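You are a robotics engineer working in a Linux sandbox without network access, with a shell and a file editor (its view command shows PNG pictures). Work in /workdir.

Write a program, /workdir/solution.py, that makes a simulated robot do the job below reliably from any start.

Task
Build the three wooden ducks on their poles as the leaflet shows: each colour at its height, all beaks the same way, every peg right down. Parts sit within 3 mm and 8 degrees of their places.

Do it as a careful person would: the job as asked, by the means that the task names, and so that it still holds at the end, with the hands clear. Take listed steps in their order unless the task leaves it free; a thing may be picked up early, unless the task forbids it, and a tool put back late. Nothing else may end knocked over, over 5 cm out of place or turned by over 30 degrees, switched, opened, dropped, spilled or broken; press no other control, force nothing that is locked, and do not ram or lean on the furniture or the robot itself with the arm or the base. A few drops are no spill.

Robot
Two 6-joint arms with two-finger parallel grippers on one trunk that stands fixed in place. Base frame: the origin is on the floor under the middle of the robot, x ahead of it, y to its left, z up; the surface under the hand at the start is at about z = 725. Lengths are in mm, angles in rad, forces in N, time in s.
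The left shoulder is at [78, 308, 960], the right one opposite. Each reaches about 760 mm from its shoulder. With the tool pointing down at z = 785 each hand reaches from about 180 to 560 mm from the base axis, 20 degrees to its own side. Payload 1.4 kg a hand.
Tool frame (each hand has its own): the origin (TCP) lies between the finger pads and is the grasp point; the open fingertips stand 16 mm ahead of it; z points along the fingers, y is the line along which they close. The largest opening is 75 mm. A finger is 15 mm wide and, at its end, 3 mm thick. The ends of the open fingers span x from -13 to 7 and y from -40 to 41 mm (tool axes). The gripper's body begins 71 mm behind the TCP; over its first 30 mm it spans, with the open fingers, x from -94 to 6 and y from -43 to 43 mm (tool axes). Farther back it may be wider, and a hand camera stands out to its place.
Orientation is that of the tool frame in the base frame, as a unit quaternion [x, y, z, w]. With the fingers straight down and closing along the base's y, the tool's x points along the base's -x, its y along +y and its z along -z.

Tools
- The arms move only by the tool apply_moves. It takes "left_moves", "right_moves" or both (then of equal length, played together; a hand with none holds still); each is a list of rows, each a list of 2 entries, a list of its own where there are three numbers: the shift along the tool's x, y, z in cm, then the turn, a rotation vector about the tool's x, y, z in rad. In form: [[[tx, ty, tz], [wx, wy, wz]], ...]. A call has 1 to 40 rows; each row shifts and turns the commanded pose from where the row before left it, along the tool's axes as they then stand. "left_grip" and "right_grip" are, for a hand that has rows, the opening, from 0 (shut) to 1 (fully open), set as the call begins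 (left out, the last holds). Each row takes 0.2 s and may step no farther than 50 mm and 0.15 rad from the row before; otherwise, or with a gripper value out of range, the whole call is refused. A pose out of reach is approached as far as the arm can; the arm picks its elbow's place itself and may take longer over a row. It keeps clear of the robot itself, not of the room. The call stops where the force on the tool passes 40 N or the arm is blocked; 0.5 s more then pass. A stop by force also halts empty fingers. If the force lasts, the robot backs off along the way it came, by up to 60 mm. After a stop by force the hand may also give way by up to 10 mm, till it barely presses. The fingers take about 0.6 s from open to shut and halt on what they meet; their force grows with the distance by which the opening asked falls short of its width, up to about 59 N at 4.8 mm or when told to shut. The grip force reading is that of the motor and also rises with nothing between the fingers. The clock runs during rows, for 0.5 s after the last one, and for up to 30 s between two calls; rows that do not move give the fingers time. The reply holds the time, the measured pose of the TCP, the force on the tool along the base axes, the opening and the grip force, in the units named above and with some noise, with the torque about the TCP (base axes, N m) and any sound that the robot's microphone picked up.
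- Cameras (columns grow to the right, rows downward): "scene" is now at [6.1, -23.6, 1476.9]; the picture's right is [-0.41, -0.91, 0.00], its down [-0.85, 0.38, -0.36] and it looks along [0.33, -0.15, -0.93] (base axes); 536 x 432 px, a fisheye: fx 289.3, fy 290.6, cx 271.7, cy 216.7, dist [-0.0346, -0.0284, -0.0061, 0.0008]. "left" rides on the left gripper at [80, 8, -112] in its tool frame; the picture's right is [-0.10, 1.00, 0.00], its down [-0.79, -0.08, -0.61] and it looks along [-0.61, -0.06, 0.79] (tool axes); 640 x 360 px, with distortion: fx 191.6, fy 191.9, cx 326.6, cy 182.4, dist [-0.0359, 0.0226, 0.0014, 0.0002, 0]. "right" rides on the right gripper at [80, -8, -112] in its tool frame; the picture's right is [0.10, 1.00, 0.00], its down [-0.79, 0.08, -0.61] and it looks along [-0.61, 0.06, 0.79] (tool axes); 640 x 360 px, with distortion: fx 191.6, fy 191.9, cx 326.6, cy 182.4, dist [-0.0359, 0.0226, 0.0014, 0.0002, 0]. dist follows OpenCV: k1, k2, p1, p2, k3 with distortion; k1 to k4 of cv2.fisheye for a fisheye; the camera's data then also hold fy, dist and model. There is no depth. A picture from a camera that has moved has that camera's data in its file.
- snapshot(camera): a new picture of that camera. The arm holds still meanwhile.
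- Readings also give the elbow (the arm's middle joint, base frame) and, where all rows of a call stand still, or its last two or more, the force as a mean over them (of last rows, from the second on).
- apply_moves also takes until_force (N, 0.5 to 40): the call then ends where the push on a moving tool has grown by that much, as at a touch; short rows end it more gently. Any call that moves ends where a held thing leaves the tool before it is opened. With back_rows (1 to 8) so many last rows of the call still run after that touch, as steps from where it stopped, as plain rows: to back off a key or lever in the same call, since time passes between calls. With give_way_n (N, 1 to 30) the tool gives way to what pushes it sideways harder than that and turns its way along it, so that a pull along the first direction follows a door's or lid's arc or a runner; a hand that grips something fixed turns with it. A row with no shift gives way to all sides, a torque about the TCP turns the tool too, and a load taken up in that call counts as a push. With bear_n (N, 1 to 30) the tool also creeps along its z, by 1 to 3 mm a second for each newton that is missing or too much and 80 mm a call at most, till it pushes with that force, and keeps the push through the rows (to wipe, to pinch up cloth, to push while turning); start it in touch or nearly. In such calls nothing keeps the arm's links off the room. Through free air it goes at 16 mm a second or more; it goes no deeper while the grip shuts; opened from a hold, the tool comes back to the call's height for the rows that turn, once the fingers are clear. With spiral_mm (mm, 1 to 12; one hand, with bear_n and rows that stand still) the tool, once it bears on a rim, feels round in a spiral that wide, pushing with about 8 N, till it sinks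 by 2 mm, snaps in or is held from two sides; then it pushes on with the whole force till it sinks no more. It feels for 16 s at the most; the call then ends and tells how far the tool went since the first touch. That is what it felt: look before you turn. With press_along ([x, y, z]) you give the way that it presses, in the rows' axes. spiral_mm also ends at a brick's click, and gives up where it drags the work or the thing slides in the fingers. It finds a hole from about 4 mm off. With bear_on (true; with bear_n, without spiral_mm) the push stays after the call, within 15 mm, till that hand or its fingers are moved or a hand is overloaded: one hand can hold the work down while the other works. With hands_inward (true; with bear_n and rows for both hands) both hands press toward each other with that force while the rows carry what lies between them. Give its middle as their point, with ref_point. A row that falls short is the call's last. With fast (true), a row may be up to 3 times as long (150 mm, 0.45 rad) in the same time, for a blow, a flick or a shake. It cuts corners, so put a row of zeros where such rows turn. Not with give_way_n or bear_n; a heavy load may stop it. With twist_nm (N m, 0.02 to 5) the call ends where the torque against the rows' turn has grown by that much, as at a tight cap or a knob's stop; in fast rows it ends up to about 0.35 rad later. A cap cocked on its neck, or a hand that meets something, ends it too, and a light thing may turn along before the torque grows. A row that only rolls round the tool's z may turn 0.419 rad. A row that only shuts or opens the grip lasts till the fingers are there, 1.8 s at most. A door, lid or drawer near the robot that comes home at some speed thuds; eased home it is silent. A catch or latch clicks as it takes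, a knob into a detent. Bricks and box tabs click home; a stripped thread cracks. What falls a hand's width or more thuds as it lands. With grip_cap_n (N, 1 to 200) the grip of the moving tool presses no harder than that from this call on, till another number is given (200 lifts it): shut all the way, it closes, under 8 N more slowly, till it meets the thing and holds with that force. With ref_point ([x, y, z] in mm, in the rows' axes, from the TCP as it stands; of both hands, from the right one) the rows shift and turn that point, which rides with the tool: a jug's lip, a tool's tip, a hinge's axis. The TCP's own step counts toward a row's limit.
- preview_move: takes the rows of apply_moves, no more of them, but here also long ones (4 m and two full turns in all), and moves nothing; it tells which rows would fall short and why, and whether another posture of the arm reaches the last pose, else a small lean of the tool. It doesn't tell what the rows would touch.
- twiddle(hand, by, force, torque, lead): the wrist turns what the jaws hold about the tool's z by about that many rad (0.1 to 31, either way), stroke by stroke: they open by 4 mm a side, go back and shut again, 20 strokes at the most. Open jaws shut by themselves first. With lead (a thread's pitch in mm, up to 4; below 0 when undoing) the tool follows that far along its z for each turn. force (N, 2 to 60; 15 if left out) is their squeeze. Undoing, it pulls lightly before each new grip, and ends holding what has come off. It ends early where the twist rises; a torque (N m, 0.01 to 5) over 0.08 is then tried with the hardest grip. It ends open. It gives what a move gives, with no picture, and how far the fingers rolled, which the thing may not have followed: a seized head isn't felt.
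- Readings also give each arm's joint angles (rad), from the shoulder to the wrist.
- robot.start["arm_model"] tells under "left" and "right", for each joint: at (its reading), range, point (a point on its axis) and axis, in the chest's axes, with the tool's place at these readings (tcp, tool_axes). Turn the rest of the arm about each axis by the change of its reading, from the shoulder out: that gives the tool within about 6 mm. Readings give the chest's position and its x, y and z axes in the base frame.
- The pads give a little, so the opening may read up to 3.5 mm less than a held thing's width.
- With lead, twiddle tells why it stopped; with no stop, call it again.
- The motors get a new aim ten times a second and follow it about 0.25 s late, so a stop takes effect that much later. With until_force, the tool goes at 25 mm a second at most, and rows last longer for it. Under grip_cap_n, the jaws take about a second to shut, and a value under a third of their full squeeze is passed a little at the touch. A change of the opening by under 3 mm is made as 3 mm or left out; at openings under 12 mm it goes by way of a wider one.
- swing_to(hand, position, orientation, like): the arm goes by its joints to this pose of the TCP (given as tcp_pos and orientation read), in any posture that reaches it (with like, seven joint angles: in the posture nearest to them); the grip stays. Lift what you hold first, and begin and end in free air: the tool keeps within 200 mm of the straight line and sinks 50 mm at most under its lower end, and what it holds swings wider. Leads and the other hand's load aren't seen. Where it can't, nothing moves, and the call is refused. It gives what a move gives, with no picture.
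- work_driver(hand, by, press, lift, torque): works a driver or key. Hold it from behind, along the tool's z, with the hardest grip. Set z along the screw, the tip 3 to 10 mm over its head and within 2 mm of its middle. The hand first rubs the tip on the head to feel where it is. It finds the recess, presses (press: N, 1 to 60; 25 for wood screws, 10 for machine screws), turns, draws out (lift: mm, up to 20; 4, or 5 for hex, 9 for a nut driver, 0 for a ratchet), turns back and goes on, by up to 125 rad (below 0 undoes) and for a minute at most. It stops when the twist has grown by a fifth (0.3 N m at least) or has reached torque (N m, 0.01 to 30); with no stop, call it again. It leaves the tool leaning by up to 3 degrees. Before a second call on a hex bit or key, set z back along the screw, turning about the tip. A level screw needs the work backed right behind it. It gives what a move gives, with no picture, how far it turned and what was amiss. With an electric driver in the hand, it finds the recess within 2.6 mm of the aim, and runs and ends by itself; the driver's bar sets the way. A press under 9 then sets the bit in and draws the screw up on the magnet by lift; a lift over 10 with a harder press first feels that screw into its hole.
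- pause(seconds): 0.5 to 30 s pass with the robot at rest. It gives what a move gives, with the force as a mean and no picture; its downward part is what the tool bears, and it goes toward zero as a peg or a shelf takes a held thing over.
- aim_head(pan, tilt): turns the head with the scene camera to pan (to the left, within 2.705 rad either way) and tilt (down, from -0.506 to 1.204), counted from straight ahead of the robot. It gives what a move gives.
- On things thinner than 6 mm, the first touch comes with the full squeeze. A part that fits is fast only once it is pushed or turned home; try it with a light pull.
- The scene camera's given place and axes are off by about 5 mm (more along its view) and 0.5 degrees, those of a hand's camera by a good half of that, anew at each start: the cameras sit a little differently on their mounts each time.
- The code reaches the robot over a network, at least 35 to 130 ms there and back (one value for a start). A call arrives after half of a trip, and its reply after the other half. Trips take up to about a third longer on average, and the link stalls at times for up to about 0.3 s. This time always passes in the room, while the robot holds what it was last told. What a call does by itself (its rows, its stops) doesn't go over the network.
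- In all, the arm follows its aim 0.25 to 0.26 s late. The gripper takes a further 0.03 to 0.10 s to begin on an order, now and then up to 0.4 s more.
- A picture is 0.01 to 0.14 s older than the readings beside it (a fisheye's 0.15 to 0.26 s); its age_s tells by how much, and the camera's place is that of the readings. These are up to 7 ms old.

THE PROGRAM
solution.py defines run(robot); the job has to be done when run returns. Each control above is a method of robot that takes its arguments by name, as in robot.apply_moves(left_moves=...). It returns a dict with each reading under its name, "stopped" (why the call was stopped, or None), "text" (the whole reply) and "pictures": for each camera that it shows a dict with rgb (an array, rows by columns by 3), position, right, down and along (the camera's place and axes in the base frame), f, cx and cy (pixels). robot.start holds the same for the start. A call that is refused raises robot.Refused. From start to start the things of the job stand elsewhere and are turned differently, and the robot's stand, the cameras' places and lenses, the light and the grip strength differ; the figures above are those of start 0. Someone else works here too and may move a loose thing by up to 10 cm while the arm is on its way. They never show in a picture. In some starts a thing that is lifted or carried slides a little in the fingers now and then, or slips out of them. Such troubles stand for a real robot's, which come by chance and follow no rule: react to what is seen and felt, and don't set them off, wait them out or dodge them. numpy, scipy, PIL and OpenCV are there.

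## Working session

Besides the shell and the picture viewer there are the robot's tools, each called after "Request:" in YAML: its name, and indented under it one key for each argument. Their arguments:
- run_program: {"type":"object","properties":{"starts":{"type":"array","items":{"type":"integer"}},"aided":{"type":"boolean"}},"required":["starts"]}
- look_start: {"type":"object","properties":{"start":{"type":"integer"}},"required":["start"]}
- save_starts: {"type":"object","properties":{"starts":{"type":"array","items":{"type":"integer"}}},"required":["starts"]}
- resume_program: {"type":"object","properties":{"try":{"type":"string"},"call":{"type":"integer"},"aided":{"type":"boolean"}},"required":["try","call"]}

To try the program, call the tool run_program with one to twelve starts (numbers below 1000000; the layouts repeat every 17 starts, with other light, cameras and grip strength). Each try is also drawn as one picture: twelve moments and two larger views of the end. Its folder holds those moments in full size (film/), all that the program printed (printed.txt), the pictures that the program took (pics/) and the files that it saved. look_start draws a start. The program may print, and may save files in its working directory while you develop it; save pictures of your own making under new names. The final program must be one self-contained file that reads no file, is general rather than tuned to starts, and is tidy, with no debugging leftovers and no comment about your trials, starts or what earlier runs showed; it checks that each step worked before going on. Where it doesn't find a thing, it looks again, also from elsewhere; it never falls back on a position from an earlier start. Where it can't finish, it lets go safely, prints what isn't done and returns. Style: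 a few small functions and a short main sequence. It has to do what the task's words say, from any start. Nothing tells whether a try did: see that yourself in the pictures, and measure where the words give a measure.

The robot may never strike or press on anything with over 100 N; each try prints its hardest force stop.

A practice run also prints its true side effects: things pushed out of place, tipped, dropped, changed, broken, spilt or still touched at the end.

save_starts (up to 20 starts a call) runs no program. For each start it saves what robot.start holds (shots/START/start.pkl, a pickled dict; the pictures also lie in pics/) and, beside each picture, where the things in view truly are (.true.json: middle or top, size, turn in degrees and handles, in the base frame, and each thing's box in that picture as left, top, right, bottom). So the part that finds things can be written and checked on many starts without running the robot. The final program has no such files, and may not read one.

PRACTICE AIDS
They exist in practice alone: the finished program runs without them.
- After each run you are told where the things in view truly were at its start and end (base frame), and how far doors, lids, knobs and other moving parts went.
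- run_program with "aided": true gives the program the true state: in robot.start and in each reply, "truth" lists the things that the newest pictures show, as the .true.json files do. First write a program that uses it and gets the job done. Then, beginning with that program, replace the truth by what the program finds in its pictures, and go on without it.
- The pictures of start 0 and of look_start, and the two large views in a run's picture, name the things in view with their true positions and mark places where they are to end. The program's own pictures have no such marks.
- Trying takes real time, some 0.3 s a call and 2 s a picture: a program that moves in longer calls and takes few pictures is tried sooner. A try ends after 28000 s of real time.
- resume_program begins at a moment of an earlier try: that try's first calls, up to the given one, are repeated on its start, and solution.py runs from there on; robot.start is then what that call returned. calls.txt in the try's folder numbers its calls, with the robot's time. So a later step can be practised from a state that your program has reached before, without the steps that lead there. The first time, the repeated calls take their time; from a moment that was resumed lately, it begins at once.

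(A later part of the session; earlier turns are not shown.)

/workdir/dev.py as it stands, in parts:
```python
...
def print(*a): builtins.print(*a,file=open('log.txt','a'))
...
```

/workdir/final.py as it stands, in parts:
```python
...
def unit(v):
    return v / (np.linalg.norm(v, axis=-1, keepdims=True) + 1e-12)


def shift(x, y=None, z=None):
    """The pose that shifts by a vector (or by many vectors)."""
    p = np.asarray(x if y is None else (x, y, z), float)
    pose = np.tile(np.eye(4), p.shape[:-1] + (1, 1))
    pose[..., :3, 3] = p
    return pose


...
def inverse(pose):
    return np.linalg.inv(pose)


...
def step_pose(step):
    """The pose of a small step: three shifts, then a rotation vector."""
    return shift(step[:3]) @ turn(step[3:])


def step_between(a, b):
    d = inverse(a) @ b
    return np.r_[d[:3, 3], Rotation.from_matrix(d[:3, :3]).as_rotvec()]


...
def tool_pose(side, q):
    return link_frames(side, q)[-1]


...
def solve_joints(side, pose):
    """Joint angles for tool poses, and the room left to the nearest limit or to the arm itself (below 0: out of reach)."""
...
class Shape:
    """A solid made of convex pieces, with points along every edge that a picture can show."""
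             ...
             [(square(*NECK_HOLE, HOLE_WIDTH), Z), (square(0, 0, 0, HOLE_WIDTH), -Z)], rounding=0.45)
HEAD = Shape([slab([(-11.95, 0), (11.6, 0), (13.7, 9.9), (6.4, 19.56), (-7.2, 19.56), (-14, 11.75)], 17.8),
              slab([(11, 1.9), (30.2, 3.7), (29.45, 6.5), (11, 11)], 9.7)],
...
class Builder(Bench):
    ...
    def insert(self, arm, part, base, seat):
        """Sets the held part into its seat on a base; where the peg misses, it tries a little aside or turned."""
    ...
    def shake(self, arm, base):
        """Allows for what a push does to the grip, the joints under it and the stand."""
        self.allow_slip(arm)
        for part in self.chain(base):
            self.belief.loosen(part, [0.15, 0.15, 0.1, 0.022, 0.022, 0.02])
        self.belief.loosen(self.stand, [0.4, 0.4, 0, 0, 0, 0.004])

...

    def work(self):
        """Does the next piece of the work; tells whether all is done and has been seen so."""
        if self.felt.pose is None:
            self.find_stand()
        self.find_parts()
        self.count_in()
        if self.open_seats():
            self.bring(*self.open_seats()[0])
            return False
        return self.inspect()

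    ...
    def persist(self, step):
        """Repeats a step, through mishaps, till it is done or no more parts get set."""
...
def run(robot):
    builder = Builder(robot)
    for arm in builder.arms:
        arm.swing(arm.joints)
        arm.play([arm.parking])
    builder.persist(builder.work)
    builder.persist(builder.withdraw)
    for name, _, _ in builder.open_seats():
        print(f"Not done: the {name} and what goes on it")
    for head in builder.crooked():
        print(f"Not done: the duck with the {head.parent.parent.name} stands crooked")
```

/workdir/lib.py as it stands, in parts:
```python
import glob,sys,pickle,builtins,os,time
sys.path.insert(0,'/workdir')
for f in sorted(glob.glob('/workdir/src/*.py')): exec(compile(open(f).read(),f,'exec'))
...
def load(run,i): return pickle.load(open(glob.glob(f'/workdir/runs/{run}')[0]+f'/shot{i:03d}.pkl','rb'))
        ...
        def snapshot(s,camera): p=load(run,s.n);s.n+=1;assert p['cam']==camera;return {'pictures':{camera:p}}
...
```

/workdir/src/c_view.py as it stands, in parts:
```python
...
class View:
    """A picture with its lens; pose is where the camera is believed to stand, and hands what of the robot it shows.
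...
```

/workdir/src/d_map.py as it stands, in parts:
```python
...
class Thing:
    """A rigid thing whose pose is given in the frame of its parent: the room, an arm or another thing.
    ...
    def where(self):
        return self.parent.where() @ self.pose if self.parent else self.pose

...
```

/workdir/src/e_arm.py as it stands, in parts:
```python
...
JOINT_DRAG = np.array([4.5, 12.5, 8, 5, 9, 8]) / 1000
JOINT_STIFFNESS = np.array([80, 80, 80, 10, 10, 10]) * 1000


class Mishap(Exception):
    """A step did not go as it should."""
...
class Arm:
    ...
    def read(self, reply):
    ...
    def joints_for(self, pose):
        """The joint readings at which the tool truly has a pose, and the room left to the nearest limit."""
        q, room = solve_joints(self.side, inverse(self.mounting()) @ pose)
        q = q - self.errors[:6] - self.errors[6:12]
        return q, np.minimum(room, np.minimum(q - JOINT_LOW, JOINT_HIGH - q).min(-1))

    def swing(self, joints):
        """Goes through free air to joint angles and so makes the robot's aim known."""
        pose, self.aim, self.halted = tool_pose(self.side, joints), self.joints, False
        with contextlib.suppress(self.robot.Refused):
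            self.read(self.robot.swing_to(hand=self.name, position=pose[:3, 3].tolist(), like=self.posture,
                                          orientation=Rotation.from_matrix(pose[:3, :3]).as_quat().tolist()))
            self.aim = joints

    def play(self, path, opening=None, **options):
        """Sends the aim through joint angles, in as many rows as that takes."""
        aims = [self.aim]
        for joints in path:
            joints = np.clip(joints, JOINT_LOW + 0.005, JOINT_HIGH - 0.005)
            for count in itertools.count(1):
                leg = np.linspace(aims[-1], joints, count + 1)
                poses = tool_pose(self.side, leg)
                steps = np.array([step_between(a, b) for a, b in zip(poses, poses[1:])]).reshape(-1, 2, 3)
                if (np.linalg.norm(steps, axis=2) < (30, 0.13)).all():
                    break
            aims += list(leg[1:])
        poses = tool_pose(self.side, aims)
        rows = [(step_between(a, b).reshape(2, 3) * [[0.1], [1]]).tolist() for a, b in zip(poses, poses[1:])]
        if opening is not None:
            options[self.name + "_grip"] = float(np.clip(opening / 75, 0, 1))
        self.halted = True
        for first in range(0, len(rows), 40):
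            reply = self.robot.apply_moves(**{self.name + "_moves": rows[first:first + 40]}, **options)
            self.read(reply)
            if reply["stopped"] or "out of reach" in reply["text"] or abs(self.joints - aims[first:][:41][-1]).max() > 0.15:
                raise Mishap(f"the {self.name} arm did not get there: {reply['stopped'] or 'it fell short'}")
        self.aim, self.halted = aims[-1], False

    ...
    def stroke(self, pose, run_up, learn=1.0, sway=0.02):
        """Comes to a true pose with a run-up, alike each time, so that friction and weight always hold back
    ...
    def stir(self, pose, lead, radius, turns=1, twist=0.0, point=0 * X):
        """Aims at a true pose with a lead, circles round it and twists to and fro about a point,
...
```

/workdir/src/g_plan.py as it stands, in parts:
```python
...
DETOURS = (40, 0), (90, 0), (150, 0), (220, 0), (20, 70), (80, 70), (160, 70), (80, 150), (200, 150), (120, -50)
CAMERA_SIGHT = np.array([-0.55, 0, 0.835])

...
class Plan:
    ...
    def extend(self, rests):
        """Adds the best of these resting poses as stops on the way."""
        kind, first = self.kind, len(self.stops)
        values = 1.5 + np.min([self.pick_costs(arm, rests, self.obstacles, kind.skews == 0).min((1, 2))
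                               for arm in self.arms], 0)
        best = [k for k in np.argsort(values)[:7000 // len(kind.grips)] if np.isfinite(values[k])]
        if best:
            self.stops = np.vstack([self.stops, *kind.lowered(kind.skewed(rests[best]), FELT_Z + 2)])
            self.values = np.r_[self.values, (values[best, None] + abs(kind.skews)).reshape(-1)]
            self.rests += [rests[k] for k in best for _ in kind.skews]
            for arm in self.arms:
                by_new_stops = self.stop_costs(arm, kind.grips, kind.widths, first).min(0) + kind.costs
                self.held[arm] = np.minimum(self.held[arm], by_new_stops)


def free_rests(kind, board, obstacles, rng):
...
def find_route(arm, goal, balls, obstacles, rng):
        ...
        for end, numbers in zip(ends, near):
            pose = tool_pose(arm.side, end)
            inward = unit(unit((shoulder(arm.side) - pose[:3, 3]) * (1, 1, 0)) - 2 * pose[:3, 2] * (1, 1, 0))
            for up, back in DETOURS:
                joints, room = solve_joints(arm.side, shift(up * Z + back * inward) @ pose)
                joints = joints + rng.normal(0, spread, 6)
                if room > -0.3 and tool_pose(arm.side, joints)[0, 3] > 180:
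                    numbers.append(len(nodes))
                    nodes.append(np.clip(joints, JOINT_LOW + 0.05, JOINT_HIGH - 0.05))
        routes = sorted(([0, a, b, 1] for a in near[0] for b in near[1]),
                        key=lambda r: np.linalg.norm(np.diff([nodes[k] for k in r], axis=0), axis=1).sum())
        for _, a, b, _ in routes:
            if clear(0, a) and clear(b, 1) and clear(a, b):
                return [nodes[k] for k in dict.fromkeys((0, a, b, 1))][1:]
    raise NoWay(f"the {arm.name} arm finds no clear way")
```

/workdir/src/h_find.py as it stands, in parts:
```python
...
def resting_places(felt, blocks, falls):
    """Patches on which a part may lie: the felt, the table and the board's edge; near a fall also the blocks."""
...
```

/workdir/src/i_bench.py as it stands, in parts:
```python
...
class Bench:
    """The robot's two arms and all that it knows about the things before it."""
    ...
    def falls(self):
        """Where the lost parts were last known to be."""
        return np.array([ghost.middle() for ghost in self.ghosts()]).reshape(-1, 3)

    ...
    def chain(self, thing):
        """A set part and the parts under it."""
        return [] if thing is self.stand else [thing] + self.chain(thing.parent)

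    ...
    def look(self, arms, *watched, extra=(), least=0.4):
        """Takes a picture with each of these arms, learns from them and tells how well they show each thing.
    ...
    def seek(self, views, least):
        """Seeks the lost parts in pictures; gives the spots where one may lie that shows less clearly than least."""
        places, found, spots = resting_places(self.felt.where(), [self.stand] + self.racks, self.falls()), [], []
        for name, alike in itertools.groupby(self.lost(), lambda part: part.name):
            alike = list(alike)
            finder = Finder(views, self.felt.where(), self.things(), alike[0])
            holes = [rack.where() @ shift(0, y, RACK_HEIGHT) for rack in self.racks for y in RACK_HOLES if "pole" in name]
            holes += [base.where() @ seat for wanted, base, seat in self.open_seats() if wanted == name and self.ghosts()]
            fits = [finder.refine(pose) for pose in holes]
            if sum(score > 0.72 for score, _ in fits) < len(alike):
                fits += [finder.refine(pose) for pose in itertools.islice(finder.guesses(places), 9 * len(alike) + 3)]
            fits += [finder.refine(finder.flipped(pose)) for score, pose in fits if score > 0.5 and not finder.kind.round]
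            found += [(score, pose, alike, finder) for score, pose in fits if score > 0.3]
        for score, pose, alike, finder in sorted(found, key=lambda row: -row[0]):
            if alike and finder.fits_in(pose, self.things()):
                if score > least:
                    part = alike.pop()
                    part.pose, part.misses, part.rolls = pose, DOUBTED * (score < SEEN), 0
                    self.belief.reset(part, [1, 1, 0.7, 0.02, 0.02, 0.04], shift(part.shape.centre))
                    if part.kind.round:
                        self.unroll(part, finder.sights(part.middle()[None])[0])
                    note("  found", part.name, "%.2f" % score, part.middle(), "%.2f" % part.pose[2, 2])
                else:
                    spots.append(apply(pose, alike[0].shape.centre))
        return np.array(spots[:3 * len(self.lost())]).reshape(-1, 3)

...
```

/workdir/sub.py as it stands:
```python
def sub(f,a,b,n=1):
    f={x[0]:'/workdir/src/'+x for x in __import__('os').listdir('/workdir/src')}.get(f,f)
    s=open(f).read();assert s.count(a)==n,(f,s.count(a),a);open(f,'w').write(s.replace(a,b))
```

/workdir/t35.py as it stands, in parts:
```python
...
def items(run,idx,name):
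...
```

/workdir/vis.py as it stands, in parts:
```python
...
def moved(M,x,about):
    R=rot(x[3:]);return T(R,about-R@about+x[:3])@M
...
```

Request:
run_program:
  starts: [102]
  aided: true

```text
start 102: the program ran to its end; ended at 492 s after 200 calls; force stops 0; side effects: none; picture: runs/049_start102/film.png
truly, at the start (base frame, mm): short pole middle [400.0, -395.0, 783.0], turned -90.0 degrees; red duck body middle [428.0, 309.0, 746.0], turned 32.0 degrees; duck neck middle [346.0, -117.0, 753.0], turned 81.0 degrees; duck head middle [514.0, 310.0, 738.0], turned -55.0 degrees; long pole middle [400.0, -455.0, 813.0], turned -90.0 degrees; yellow duck body middle [510.0, 119.0, 750.0], turned -90.0 degrees; duck neck middle [370.0, -368.0, 762.0], turned -23.0 degrees; duck head middle [385.0, 39.0, 743.0], turned 131.0 degrees; middle pole middle [400.0, -335.0, 798.0], turned -90.0 degrees; blue duck body middle [375.0, 214.0, 750.0], turned 130.0 degrees; duck neck middle [410.0, -521.0, 762.0], turned -131.0 degrees; duck head middle [344.0, 109.0, 739.0], turned -152.0 degrees; walnut stand middle [510.0, -115.0, 749.0], turned -90.0 degrees; duck kit board middle [500.0, -115.0, 736.0], turned -90.0 degrees
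truly, at the end (base frame, mm): short pole middle [400.0, -395.0, 783.0], turned -90.0 degrees; red duck body middle [428.0, 309.0, 746.0], turned 32.0 degrees; duck neck middle [346.0, -117.0, 753.0], turned 81.0 degrees; duck head middle [514.0, 310.0, 738.0], turned -55.0 degrees; long pole middle [400.0, -455.0, 813.0], turned -90.0 degrees; yellow duck body middle [510.0, 119.0, 750.0], turned -90.0 degrees; duck neck middle [370.0, -368.0, 762.0], turned -23.0 degrees; duck head middle [385.0, 39.0, 743.0], turned 131.0 degrees; middle pole middle [400.0, -335.0, 798.0], turned -90.0 degrees; blue duck body middle [375.0, 214.0, 750.0], turned 130.0 degrees; duck neck middle [410.0, -521.0, 762.0], turned -131.0 degrees; duck head middle [344.0, 109.0, 739.0], turned -152.0 degrees
['stopped', 'taken', 'truth', 'pictures']
taken
stroke 0 [ -3. -14.   6.  -5. -10.   2.] [ 0.  -0.4  5.6]
stroke 10 [ -3.   1. -14.   4. -12.   1.] [ 2.5 -0.2  5.1]
stroke 20 [  1.   7. -17.  -2. -15.  -2.] [3.7 1.4 3.7]
stroke 30 [  2.  15. -29.   3. -18.   1.] [5.2 1.9 3.7]
stroke 40 [  4.  25. -40.   7. -21.  -1.] [6.6 3.  2.5]
swing took 1.9000000000000057
after swing [ -3. -11.  -4.   2. -12.   5.] [ 1.  -0.3  7.6]
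stir 0 [ -2. -10.  -5.   1. -12.   3.] [1.  0.1 7.1]
stir 10 [ -0. -12.  -4. -10. -13.  12.] [3.  1.  8.1]
stir 20 [  3. -12.  -3. -19. -20.  24.] [4.3 3.1 8.9]
after swing [ -5. -10.  -5.   1. -10.   6.] [ 1.4 -1.6  6.8]
lean 0 [ -6. -11.  -6.  -4. -16.   4.] [ 2.5 -1.3  8.5]
lean 10 [ -5.  -7. -12.   3. -15.  -0.] [ 2.3 -0.9  8. ]
lean 20 [ -3.  -1. -18.   1. -12.   2.] [ 3.7 -0.6  6.6]
after swing [ -4.  -6.  -4.   4. -13.   4.] [ 0.7 -0.6  5.2]
travel 0 [ -3. -11.  -3.  -5. -11.   7.] [ 2.1 -0.5  7. ]
travel 5 [  0.  -9.  -9.  -4. -16.   7.] [2.7 1.3 8.1]
travel 10 [ 2. -7. -6. -1. -9.  6.] [1.3 1.8 5.5]
after swing [ -5. -13.  -1.  -6. -11.   9.] [ 1.9 -1.1  7.1]
idle 0 [ -5. -10.  -3.  -3. -11.   7.] [ 1.7 -1.1  6.6]
  stroke [ -5.  -8.  -8.   4. -11.   5.] [ 1.5 -1.5  6.9]
idle 20 [ -3.  -4. -10.   6.  -9.   5.] [ 1.5 -0.6  5.4]
  stroke [ -4. -13.   4.  -7. -11.   5.] [ 0.8 -0.8  5.8]
idle 40 [ -2. -12.   9.  -9. -10.   4.] [ 0.1 -0.1  4.3]
  stroke [ -3.  -9. -11.   3. -11.   9.] [ 2.4 -0.6  8.1]
```

```bash
cd /workdir && python3 - <<'E'
from sub import sub
sub('e','''        poses = tool_pose(self.side, aims)
        rows = [(step_between(a, b).reshape(2, 3) * [[0.1], [1]]).tolist() for a, b in zip(poses, poses[1:])]
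''','''        rows, last = rows_through(tool_pose(self.side, aims))
''')
sub('e','''        self.aim, self.halted = aims[-1], False
''','''        self.aim, self.halted = solve_joints(self.side, last)[0], False
''')
sub('e','''class Arm:
''','''def rows_through(poses):
    """The rows that lead through poses, and the pose where they end. They are rounded here, so that it doesn't add up."""
    rows, at = [], poses[0]
    for pose in poses[1:]:
        step = np.round(step_between(at, pose) / ROW_GRAIN) * ROW_GRAIN
        rows.append((step.reshape(2, 3) * [[0.1], [1]]).round(6).tolist())
        at = at @ step_pose(step)
    return rows, at


class Arm:
''')
sub('e','''JOINT_STIFFNESS =''','''ROW_GRAIN = np.array([0.1, 0.1, 0.1, 0.001, 0.001, 0.001])
JOINT_STIFFNESS =''')
E
cat > solution.py <<'E'
import sys
sys.path.insert(0,'/workdir')
import lib
from lib import *
def run(robot):
    b=Bench(robot);a=b.arms[1]
    for x in b.arms: x.swing(x.joints);x.play([x.parking])
    q=np.array([-0.1,0.66,1.25,1.16,0.85,1.5]);a.play([q]*2);a.swing(q);goal=a.where()
    give,drift=a.give(goal[:3,3]);ru=give*14/drift[2]
    def rep(t):
        p=tool_pose(a.side,a.joints);r=tool_pose(a.side,a.aim);print(t,((a.joints-a.aim)*1000).round(),(p-r)[:3,3].round(1))
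    for g in ((.1,.001),(.01,.001),(.01,.0001),(1e-5,1e-6)):
        lib.ROW_GRAIN=np.repeat(g,3);a.swing(q);print(g)
        for k in range(41):
            a.stroke(goal,ru,0)
            if k%20==0: rep('stroke %d'%k)
        for k in range(21): a.stir(goal,give,3,1,0.06,goal[:3,3])
        a.stroke(goal,ru,0);rep('stirs')
    a.play([a.parking])
E
```

```text
(no output)
```

Request:
run_program:
  starts: [102]
  aided: true

```text
start 102: the program ran to its end; ended at 807 s after 263 calls; force stops 0; side effects: none; picture: runs/050_start102/film.png
truly, at the start (base frame, mm): short pole middle [400.0, -395.0, 783.0], turned -90.0 degrees; red duck body middle [428.0, 309.0, 746.0], turned 32.0 degrees; duck neck middle [346.0, -117.0, 753.0], turned 81.0 degrees; duck head middle [514.0, 310.0, 738.0], turned -55.0 degrees; long pole middle [400.0, -455.0, 813.0], turned -90.0 degrees; yellow duck body middle [510.0, 119.0, 750.0], turned -90.0 degrees; duck neck middle [370.0, -368.0, 762.0], turned -23.0 degrees; duck head middle [385.0, 39.0, 743.0], turned 131.0 degrees; middle pole middle [400.0, -335.0, 798.0], turned -90.0 degrees; blue duck body middle [375.0, 214.0, 750.0], turned 130.0 degrees; duck neck middle [410.0, -521.0, 762.0], turned -131.0 degrees; duck head middle [344.0, 109.0, 739.0], turned -152.0 degrees; walnut stand middle [510.0, -115.0, 749.0], turned -90.0 degrees; duck kit board middle [500.0, -115.0, 736.0], turned -90.0 degrees
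truly, at the end (base frame, mm): short pole middle [400.0, -395.0, 783.0], turned -90.0 degrees; red duck body middle [428.0, 309.0, 746.0], turned 32.0 degrees; duck neck middle [346.0, -117.0, 753.0], turned 81.0 degrees; duck head middle [514.0, 310.0, 738.0], turned -55.0 degrees; long pole middle [400.0, -455.0, 813.0], turned -90.0 degrees; yellow duck body middle [510.0, 119.0, 750.0], turned -90.0 degrees; duck neck middle [370.0, -368.0, 762.0], turned -23.0 degrees; duck head middle [385.0, 39.0, 743.0], turned 131.0 degrees; middle pole middle [400.0, -335.0, 798.0], turned -90.0 degrees; blue duck body middle [375.0, 214.0, 750.0], turned 130.0 degrees; duck neck middle [410.0, -521.0, 762.0], turned -131.0 degrees; duck head middle [344.0, 109.0, 739.0], turned -152.0 degrees
(0.1, 0.001)
stroke 0 [ -3. -12.  -7.   1.  -4.   5.] [ 1.6 -1.2  7.5]
stroke 20 [ -2.  -6. -17.   9. -12.  -7.] [1.8 0.2 8.7]
stroke 40 [ -3. -11.  -5.  -4. -13.  -7.] [ 1.7 -0.4  7.8]
stirs [ -3.  -7. -14.   3. -11.  -9.] [ 2.2 -0.5  7.9]
(0.01, 0.001)
stroke 0 [ -5.  -7. -12.   7. -13.   2.] [ 1.8 -1.   7.7]
stroke 20 [-2. -7. -3.  1. -9. -2.] [ 0.5 -0.2  5.2]
stroke 40 [  0. -13.   1. -11. -11.  -6.] [1.4 1.  6.7]
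stirs [  5. -11.   0. -11.  -8.   4.] [1.4 2.8 5.8]
(0.01, 0.0001)
stroke 0 [ -3.  -7.  -3.   4. -13.   3.] [ 0.3 -0.2  5.5]
stroke 20 [ -3. -17.   5.  -9. -12.   4.] [ 0.9 -0.2  7.5]
stroke 40 [ -3. -16.  13. -14. -18.   1.] [0.  0.6 5.9]
stirs [  3. -12.  14. -15. -14.  13.] [0.  2.9 3.5]
(1e-05, 1e-06)
stroke 0 [ -6.  -9.  -8.  -0. -16.   2.] [ 2.2 -1.5  8.1]
stroke 20 [  0.  -0. -26.   7. -10.   6.] [4.1 0.8 8.1]
stroke 40 [  4.  11. -35.  15. -12.   1.] [4.2 2.4 5.8]
stirs [ 12.  15. -56.  15. -10.  14.] [8.  5.5 9.5]
```

```bash
cd /workdir && cat > t57.py <<'E'
from lib import *
run='048_start105';out={'left':[],'right':[]}
for i in range(1,200):
    p=load(run,i);c=p['cam']
    if c=='scene': continue
    T=shift(p['read'][c+'_tcp_pos']);T[:3,:3]=Rotation.from_quat(p['read'][c+'_orientation']).as_matrix()
    V=shift(p['position']);V[:3,:3]=Rotation.from_matrix(np.array([p[k] for k in("right","down","along")]).T).as_matrix()
    out[c].append(inverse(T)@V)
print(p['read'][c+'_orientation'],p['read'][c+'_tcp_pos'],p['position'],p['along'])
for c,M in out.items():
    d=np.array([step_between(M[0],m) for m in M])*(1,1,1,1000,1000,1000);print(c,d.std(0),abs(d-np.median(d,0)).max(0))
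E
python3 t57.py
```

```text
[0.533, 0.67, -0.343, 0.387] [566.0, -88.2, 950.6] [546.1  47.3 931.4] [ 0.14 -0.97  0.17]
left [0.52 0.57 0.59 1.1  1.07 1.13] [1.12 1.42 1.29 2.34 3.34 3.09]
right [0.3  0.25 0.34 0.9  0.94 0.82] [0.93 0.88 0.94 2.34 2.03 2.46]
```

```bash
cd /workdir && python3 - <<'E'
from sub import sub
sub('e','''        self.camera = Thing("camera", None, inverse(self.pose) @ View(robot.start["pictures"][name]).pose, self)
''','''        self.bracket = inverse(self.pose) @ View(robot.start["pictures"][name]).pose
        self.camera = Thing("camera", None, self.bracket, self)
''')
sub('e','''        self.pose = shift(reply[self.name + "_tcp_pos"])
        self.pose[:3, :3] = Rotation.from_quat(reply[self.name + "_orientation"]).as_matrix()
        self.width, self.posture = reply[self.name + "_width"], list(reply[self.name + "_joint angles"])
        for finger, side in zip(self.fingers, (-1, 1)):
            finger.pose = shift(0, side * self.width / 2, 0)
        before, self.joints = self.joints, solve_joints(self.side, self.pose)[0]
        if before is not None:
            keep = 0.97 * np.exp(-2 * np.linalg.norm(self.joints - before))
''','''        pose = shift(reply[self.name + "_tcp_pos"])
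        pose[:3, :3] = Rotation.from_quat(reply[self.name + "_orientation"]).as_matrix()
        self.width, self.posture = reply[self.name + "_width"], list(reply[self.name + "_joint angles"])
        for finger, side in zip(self.fingers, (-1, 1)):
            finger.pose = shift(0, side * self.width / 2, 0)
        self.follow(pose, 0.97)

    def follow(self, pose, keep):
        """Takes a new reading of the tool's pose; of the passing errors it keeps a share, the less the farther it has moved."""
        before, self.pose, self.joints = self.joints, pose, solve_joints(self.side, pose)[0]
        if before is not None:
            keep *= np.exp(-2 * np.linalg.norm(self.joints - before))
''')
sub('e','''        return View(self.robot.snapshot(camera=self.name)["pictures"][self.name], self.camera)''',
'''        """Takes a picture, which also tells where the arm has crept since its last move."""
        view = View(self.robot.snapshot(camera=self.name)["pictures"][self.name], self.camera)
        self.follow(view.pose @ inverse(self.bracket), 1.0)
        return view''')
sub('e','''        pose, self.aim, self.halted = tool_pose(self.side, joints), self.joints, False
        with contextlib.suppress(self.robot.Refused):
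            self.read(self.robot.swing_to(hand=self.name, position=pose[:3, 3].tolist(), like=self.posture,
                                          orientation=Rotation.from_matrix(pose[:3, :3]).as_quat().tolist()))
            self.aim = joints
''','''        pose, self.aim, self.halted = tool_pose(self.side, joints), self.joints, True
        reply = self.robot.swing_to(hand=self.name, position=pose[:3, 3].tolist(), like=self.posture,
                                    orientation=Rotation.from_matrix(pose[:3, :3]).as_quat().tolist())
        self.read(reply)
        if reply["stopped"]:
            raise Mishap(f"the {self.name} arm did not get there: {reply['stopped']}")
        self.aim, self.halted = joints, False
''')
E
grep -n "halted\|swing(" src/*.py
```

```text
src/e_arm.py:31:    errors: joint zeros, passing joint errors and the shoulder's step; halted: whether its last move broke off;
src/e_arm.py:37:        self.sag, self.sway, self.hold, self.halted, self.tried = np.zeros(6), None, 0, False, []
src/e_arm.py:90:    def swing(self, joints):
src/e_arm.py:92:        pose, self.aim, self.halted = tool_pose(self.side, joints), self.joints, True
src/e_arm.py:98:        self.aim, self.halted = joints, False
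src/e_arm.py:115:        self.halted = True
src/e_arm.py:121:        self.aim, self.halted = solve_joints(self.side, last)[0], False
src/j_work.py:330:        reply, halted = self.robot.pause(seconds=0.5), any(arm.halted for arm in self.arms)
src/j_work.py:333:            if halted:
src/j_work.py:334:                arm.swing(arm.joints_for(shift(0, 0, 8) @ arm.where())[0])
src/j_work.py:424:        arm.swing(arm.joints)
```

```bash
cd /workdir && python3 - <<'E'
from sub import sub
s=open('src/e_arm.py').read()
a=s.index('    def swing(self, joints):');b=s.index('    def play(self, path')
s=s[:a]+'''    def arrive(self, reply, joints):
        """Reads the reply to a move and makes sure that it has ended at these joint angles."""
        self.read(reply)
        if reply["stopped"]:
            self.halted = STOPPED
            raise Mishap(f"the {self.name} arm was stopped: {reply['stopped']}")
        if "out of reach" in reply["text"] or abs(self.joints - joints).max() > 0.15:
            raise Mishap(f"the {self.name} arm fell short")

    def swing(self, joints):
        """Goes through free air to joint angles and so makes the robot's aim known."""
        pose, self.halted = tool_pose(self.side, joints), CORNERED
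        self.arrive(self.robot.swing_to(hand=self.name, position=pose[:3, 3].tolist(), like=self.posture,
                                        orientation=Rotation.from_matrix(pose[:3, :3]).as_quat().tolist()), joints)
        self.aim, self.halted = joints, 0

    def regain(self):
        """Lifts the tool a little, draws a cornered one towards the open air, and makes the aim known again."""
        pose, self.aim = shift(0, 0, 8) @ self.where(), self.joints
        if self.halted == CORNERED:
            pose = shift(20 * unit(OPEN_AIR * (1, self.side, 1) - pose[:3, 3])) @ pose
            self.play([self.joints_for(pose)[0]])
        self.swing(self.joints_for(pose)[0])

'''+s[b:]
open('src/e_arm.py','w').write(s)
sub('e','''        self.halted = True
        for first in range(0, len(rows), 40):
            reply = self.robot.apply_moves(**{self.name + "_moves": rows[first:first + 40]}, **options)
            self.read(reply)
            if reply["stopped"] or "out of reach" in reply["text"] or abs(self.joints - aims[first:][:41][-1]).max() > 0.15:
                raise Mishap(f"the {self.name} arm did not get there: {reply['stopped'] or 'it fell short'}")
        self.aim, self.halted = solve_joints(self.side, last)[0], False
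''','''        self.halted = CORNERED
        for first in range(0, len(rows), 40):
            reply = self.robot.apply_moves(**{self.name + "_moves": rows[first:first + 40]}, **options)
            self.arrive(reply, aims[first:][:41][-1])
        self.aim, self.halted = solve_joints(self.side, last)[0], 0
''')
sub('e','np.zeros(6), None, 0, False, []','np.zeros(6), None, 0, 0, []')
sub('e','halted: whether its last move broke off;','halted: why its last move broke off, if it did;')
sub('e','''JOINT_STIFFNESS = np.array([80, 80, 80, 10, 10, 10]) * 1000
''','''JOINT_STIFFNESS = np.array([80, 80, 80, 10, 10, 10]) * 1000
OPEN_AIR = np.array([400, 300, 1080])
STOPPED, CORNERED = 1, 2
''')
sub('j','''        for arm in self.arms:
            arm.read(reply)
            if halted:
                arm.swing(arm.joints_for(shift(0, 0, 8) @ arm.where())[0])
''','''        for arm in sorted(self.arms, key=lambda arm: -arm.halted):
            arm.read(reply)
            if halted:
                arm.regain()
''')
sub('j','''    for arm in builder.arms:
        arm.swing(arm.joints)
        arm.play([arm.parking])
    builder.persist(builder.work)
    builder.persist(builder.withdraw)
''','''    for step in (builder.clear_view, builder.work, builder.withdraw):
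        builder.persist(step)
''')
sub('j','''    def work(self):
''','''    def clear_view(self):
        """Takes the arms out of the head camera's sight."""
        for arm in self.arms:
            arm.swing(arm.joints)
            arm.play([arm.parking])
        return True

    def work(self):
''')
sub('g','np.clip(joints, JOINT_LOW + 0.05, JOINT_HIGH - 0.05)','np.clip(joints, DETOUR_LOW, DETOUR_HIGH)')
sub('g','''CAMERA_SIGHT = np''','''DETOUR_LOW, DETOUR_HIGH = JOINT_LOW + (0.05, 0.05, 0.75, 0.05, 0.2, 0.05), JOINT_HIGH - (0.05, 0.05, 0.05, 0.05, 0.2, 0.05)
CAMERA_SIGHT = np''')
sub('i','''        places, found, spots = resting_places(self.felt.where(), [self.stand] + self.racks, self.falls()), [], []
''','''        backs = [Thing("back", BACK, part.where()) for part in self.parts if "body" in part.name and part.seat is not None]
        places, found, spots = resting_places(self.felt.where(), [self.stand] + self.racks + backs, self.falls()), [], []
''')
sub('b','''HEAD = Shape(''','''BACK = Shape([box((-34, 34), (-11, 11), (0, NECK_HOLE[2]))], spacing=50)
HEAD = Shape(''')
E
cat >> lib.py <<'E'
_ls=load_state
def load_state(run,i):
    b,extra=_ls(run,i)
    for a in b.arms:
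        if not hasattr(a,'bracket'):
            M=[]
            for k in range(1,30):
                p=load(run,k)
                if p['cam']==a.name:
                    T=shift(p['read'][a.name+'_tcp_pos']);T[:3,:3]=Rotation.from_quat(p['read'][a.name+'_orientation']).as_matrix();M.append(inverse(T)@View(p).pose)
            a.bracket=M[0]@step_pose(np.median([step_between(M[0],m) for m in M],0))
    return b,extra
E
cat res.sh; cat > t58.py <<'E'
# replays the looks of 105's neck insertion with the creep taken from the pictures
from lib import *
run='048_start105';b,_=load_state(run,186)
for i in range(186,206,2):
    c,(arms,w,k)=load_state(run,i)
    l=b.arms[0];l.follow(c.arms[0].pose,.97)
    neck=b.on(l)[0];body=[p for p in b.parts if p.name=='yellow body'][0]
    if i>=200: b.shake(l,body)
    sc=b.look(b.arms[::-1],neck,*b.chain(body))
    print(i,(neck.where()-body.where()@body.kind.socket)[:3,3]-(0,0,10),body.pose[:3,3],['%.2f'%sc[t] for t in (neck,body)],[t['centre'] for t in load(run,i)['truth'] if 'neck' in t['name']][-1])
E
python3 t58.py
```

```text
#!/bin/bash
# res.sh run shot: writes a resuming solution.py, prints the call
echo "import sys;sys.path.insert(0,'/workdir')
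import exp
def run(robot): exp.resume(robot,'$1',$2)" > solution.py
grep snapshot runs/$1/calls.txt | sed -n "$(( $2 + 1 ))p" | awk '{print "call",$1-1}'
186 [ 1.37  6.26 30.9 ] [  0.02   0.04 130.37] ['0.77', '0.79'] [559.0, -89.0, 977.0]
188 [ 1.45 -4.12 12.99] [  0.01   0.04 130.38] ['0.75', '0.77'] [559.0, -100.0, 959.0]
190 [0.28 0.15 0.21] [  0.01   0.03 130.38] ['0.74', '0.81'] [558.0, -96.0, 946.0]
192 [0.56 4.31 3.66] [  0.     0.03 130.38] ['0.76', '0.79'] [558.0, -92.0, 949.0]
194 [-0.64  3.67  2.74] [ -0.     0.03 130.39] ['0.78', '0.79'] [557.0, -93.0, 948.0]
196 [ 0.81 -1.26  4.62] [ -0.01   0.03 130.39] ['0.74', '0.79'] [558.0, -97.0, 950.0]
198 [ 0.12 -0.83  7.43] [ -0.01   0.04 130.4 ] ['0.67', '0.83'] [558.0, -96.0, 953.0]
200 [ 3.33 -4.75  0.71] [ -0.05   0.08 130.43] ['0.77', '0.82'] [561.0, -100.0, 946.0]
202 [ 3.22 -5.28  1.77] [ -0.19   0.07 130.41] ['0.75', '0.80'] [562.0, -101.0, 947.0]
204 [3.66 0.07 0.97] [ -0.25   0.02 130.51] ['0.74', '0.71'] [562.0, -98.0, 946.0]
```

```bash
cd /workdir && cp dev_solution.py solution.py && python3 build.py final.py && python3 -m py_compile final.py && wc -l final.py src/*.py && cat dev_solution.py && cat build.py
```

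```text
1987 lines
  1987 final.py
   135 src/a_geom.py
   123 src/b_shapes.py
   147 src/c_view.py
   128 src/d_map.py
   192 src/e_arm.py
    63 src/f_room.py
   267 src/g_plan.py
   179 src/h_find.py
   338 src/i_bench.py
   435 src/j_work.py
  3994 total
import sys
sys.path.insert(0,'/workdir')
import exp
def run(robot): exp.main(robot)
# builds the self-contained program from src/, without the notes
import glob,ast,re,sys
s=''.join(open(f).read() for f in sorted(glob.glob('/workdir/src/*.py')));lines=s.split('\n');drop=set()
for n in ast.walk(ast.parse(s)):
    if isinstance(n,ast.Expr) and isinstance(n.value,ast.Call) and getattr(n.value.func,'id','')=='note': drop|=set(range(n.lineno-1,n.end_lineno))
    if isinstance(n,ast.FunctionDef) and n.name in('note','twist'): drop|=set(range(n.lineno-1,n.end_lineno+(2 if n.name=='note' else 1)))
s='\n'.join(l for k,l in enumerate(lines) if k not in drop)
s=re.sub(r'\n+# -----',r'\n\n\n# -----',s)
compile(s,'solution','exec');assert 'note(' not in s and 'robot.calls' not in s
open(sys.argv[1] if len(sys.argv)>1 else '/workdir/final.py','w').write(s);print(s.count('\n'),'lines')
```

```bash
cd /workdir && cat src/e_arm.py
```

```text
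# ---------------------------------------------------------------- the arms

JOINT_PLAY = np.array([2.5, 2, 2, 3, 3, 3]) / 1000
JOINT_DRAG = np.array([4.5, 12.5, 8, 5, 9, 8]) / 1000
ROW_GRAIN = np.array([0.1, 0.1, 0.1, 0.001, 0.001, 0.001])
JOINT_STIFFNESS = np.array([80, 80, 80, 10, 10, 10]) * 1000
OPEN_AIR = np.array([400, 300, 1080])
STOPPED, CORNERED = 1, 2


class Mishap(Exception):
    """A step did not go as it should."""


class NoWay(Mishap):
    """No way was found, and nothing has moved."""


def rows_through(poses):
    """The rows that lead through poses, and the pose where they end. They are rounded here, so that it doesn't add up."""
    rows, at = [], poses[0]
    for pose in poses[1:]:
        step = np.round(step_between(at, pose) / ROW_GRAIN) * ROW_GRAIN
        rows.append((step.reshape(2, 3) * [[0.1], [1]]).round(6).tolist())
        at = at @ step_pose(step)
    return rows, at


class Arm:
    """An arm with its gripper and camera.

    errors: joint zeros, passing joint errors and the shoulder's step; halted: why its last move broke off, if it did;
    tried: the tool poses that it has made for since a part was last set."""

    def __init__(self, robot, belief, name, side):
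        self.robot, self.belief, self.name, self.side = robot, belief, name, side
        self.errors, self.slot, self.joints = np.zeros(18), None, None
        self.sag, self.sway, self.hold, self.halted, self.tried = np.zeros(6), None, 0, 0, []
        self.fingers = [Thing("finger", FINGERS[s], parent=self, blur=1) for s in (-1, 1)]
        self.palm = Thing("palm", PALM, np.eye(4), self, blur=1)
        belief.reset(self, np.r_[[0.04] * 6, JOINT_PLAY, [8] * 3, [0.015] * 3])
        self.read(robot.start)
        self.aim = self.joints
        self.parking = solve_joints(side, shift(220, 480 * side, 1000) @ leaning(0.5 * side, 0))[0]
        self.bracket = inverse(self.pose) @ View(robot.start["pictures"][name]).pose
        self.camera = Thing("camera", None, self.bracket, self)
        belief.reset(self.camera, [2.2, 2.2, 4, 0.005, 0.005, 0.005])

    def read(self, reply):
        pose = shift(reply[self.name + "_tcp_pos"])
        pose[:3, :3] = Rotation.from_quat(reply[self.name + "_orientation"]).as_matrix()
        self.width, self.posture = reply[self.name + "_width"], list(reply[self.name + "_joint angles"])
        for finger, side in zip(self.fingers, (-1, 1)):
            finger.pose = shift(0, side * self.width / 2, 0)
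        self.follow(pose, 0.97)

    def follow(self, pose, keep):
        """Takes a new reading of the tool's pose; of the passing errors it keeps a share, the less the farther it has moved."""
        before, self.pose, self.joints = self.joints, pose, solve_joints(self.side, pose)[0]
        if before is not None:
            keep *= np.exp(-2 * np.linalg.norm(self.joints - before))
            self.errors[6:12] *= keep
            for j in range(6):
                self.belief.fade(self.slot.start + 6 + j, keep, JOINT_PLAY[j])

    def correct(self, change):
        self.errors = self.errors + change

    def mounting(self):
        return shift(shoulder(self.side)) @ step_pose(self.errors[12:]) @ shift(-shoulder(self.side))

    def true_joints(self):
        return self.joints + self.errors[:6] + self.errors[6:12]

    def where(self):
        """The tool's true pose."""
        return self.mounting() @ tool_pose(self.side, self.true_joints())

    def locate(self, size):
        by_joint = adjoint(self.mounting()) @ joint_jacobian(self.side, self.true_joints())
        follows = np.zeros((6, size))
        follows[:, self.slot] = np.c_[by_joint, by_joint, adjoint(shift(shoulder(self.side)))]
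        return self.where(), follows

    def joints_for(self, pose):
        """The joint readings at which the tool truly has a pose, and the room left to the nearest limit."""
        q, room = solve_joints(self.side, inverse(self.mounting()) @ pose)
        q = q - self.errors[:6] - self.errors[6:12]
        return q, np.minimum(room, np.minimum(q - JOINT_LOW, JOINT_HIGH - q).min(-1))

    def arrive(self, reply, joints):
        """Reads the reply to a move and makes sure that it has ended at these joint angles."""
        self.read(reply)
        if reply["stopped"]:
            self.halted = STOPPED
            raise Mishap(f"the {self.name} arm was stopped: {reply['stopped']}")
        if "out of reach" in reply["text"] or abs(self.joints - joints).max() > 0.15:
            raise Mishap(f"the {self.name} arm fell short")

    def swing(self, joints):
        """Goes through free air to joint angles and so makes the robot's aim known."""
        pose, self.halted = tool_pose(self.side, joints), CORNERED
        self.arrive(self.robot.swing_to(hand=self.name, position=pose[:3, 3].tolist(), like=self.posture,
                                        orientation=Rotation.from_matrix(pose[:3, :3]).as_quat().tolist()), joints)
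        self.aim, self.halted = joints, 0

    def regain(self):
        """Lifts the tool a little, draws a cornered one towards the open air, and makes the aim known again."""
        pose, self.aim = shift(0, 0, 8) @ self.where(), self.joints
        if self.halted == CORNERED:
            pose = shift(20 * unit(OPEN_AIR * (1, self.side, 1) - pose[:3, 3])) @ pose
            self.play([self.joints_for(pose)[0]])
        self.swing(self.joints_for(pose)[0])

    def play(self, path, opening=None, **options):
        """Sends the aim through joint angles, in as many rows as that takes."""
        aims = [self.aim]
        for joints in path:
            joints = np.clip(joints, JOINT_LOW + 0.005, JOINT_HIGH - 0.005)
            for count in itertools.count(1):
                leg = np.linspace(aims[-1], joints, count + 1)
                poses = tool_pose(self.side, leg)
                steps = np.array([step_between(a, b) for a, b in zip(poses, poses[1:])]).reshape(-1, 2, 3)
                if (np.linalg.norm(steps, axis=2) < (30, 0.13)).all():
                    break
            aims += list(leg[1:])
        rows, last = rows_through(tool_pose(self.side, aims))
        if opening is not None:
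            options[self.name + "_grip"] = float(np.clip(opening / 75, 0, 1))
        self.halted = CORNERED
        for first in range(0, len(rows), 40):
            reply = self.robot.apply_moves(**{self.name + "_moves": rows[first:first + 40]}, **options)
            self.arrive(reply, aims[first:][:41][-1])
        self.aim, self.halted = solve_joints(self.side, last)[0], 0

    def glide(self, pose, pace=6.0):
        """Goes straight to a true pose, pace mm a row, to within a few mm."""
        start = self.where()
        step = step_between(start, pose)
        count = int(np.ceil(max(np.linalg.norm(step[:3]), 150 * np.linalg.norm(step[3:]), 1) / pace))
        path = self.joints_for(np.array([start @ step_pose(step * k / count) for k in range(count + 1)]))[0]
        lead = self.sag + JOINT_DRAG * np.clip((path[-1] - path[0]) / 0.004, -1, 1)
        self.play(list(path[1:] + lead) + [path[-1] + lead])

    def run_up(self, pose, back):
        """The change of the joints that shifts the tool from a pose by a vector."""
        return np.subtract(*self.joints_for(np.array([shift(back) @ pose, pose]))[0])

    def stroke(self, pose, run_up, learn=1.0, sway=0.02):
        """Comes to a true pose with a run-up, alike each time, so that friction and weight always hold back
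        the same angles; the aim is led by what they held back before."""
        goal = self.joints_for(pose)[0]
        if self.sway is None:
            self.sway = np.where(run_up > 0, 1, -1)
        end = goal + self.sag - self.sway * JOINT_DRAG
        self.play([end + run_up] * 2 + [end + 1.6 * run_up + sway * self.sway] * 2 + [end + run_up] * 2
                  + [end + run_up * share for share in (0.8, 0.6, 0.4, 0.25, 0.1, 0, 0)])
        self.sag = np.clip(self.sag + learn * (goal - self.joints), -0.04, 0.04)

    def give(self, point):
        """The lead of the soft joints by which a point of the hand presses straight down with 1 N, and how far
        that lead moves the point in free air."""
        jacobian = joint_jacobian(self.side, self.true_joints())
        at_point = jacobian[:3] + np.cross(jacobian[3:].T, point).T
        lead = -at_point[2] / JOINT_STIFFNESS
        return lead, at_point @ lead

    def lean_on(self, lead):
        """Slowly adds a lead to the aim; the joints that needn't turn stay stuck where they are."""
        self.play(self.aim + np.minimum(np.arange(1, 7) / 5, 1)[:, None] * lead)

    def stir(self, pose, lead, radius, turns=1, twist=0.0, point=0 * X):
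        """Aims at a true pose with a lead, circles round it and twists to and fro about a point,
        which frees what friction holds."""
        share = np.linspace(0, 1, 8 * turns + 4)[1:, None]
        angle = (2 * turns + 0.75) * np.pi * share
        circles = radius * ramp(share, -0.1, 0.25) * ramp(share, 1, 0.85) * (np.cos(angle) * X + np.sin(angle) * Y)
        twists = turn(Z, twist * np.sin(2 * np.pi * share[:, 0]))
        path = self.joints_for(shift(circles + point) @ twists @ shift(-point) @ pose)[0]
        drag = JOINT_DRAG * np.clip(np.gradient(path, axis=0) / 0.002, -1, 1) * (share < 1)
        rest = ramp(share, 0.5, 0) * (self.aim - path[-1] - self.sag - lead)
        self.play(path + self.sag + lead + drag + rest)

    def grip(self, opening, **options):
        self.play([self.aim] * 3, opening, **options)

    def photograph(self):
        """Takes a picture, which also tells where the arm has crept since its last move."""
        view = View(self.robot.snapshot(camera=self.name)["pictures"][self.name], self.camera)
        self.follow(view.pose @ inverse(self.bracket), 1.0)
        return view
```

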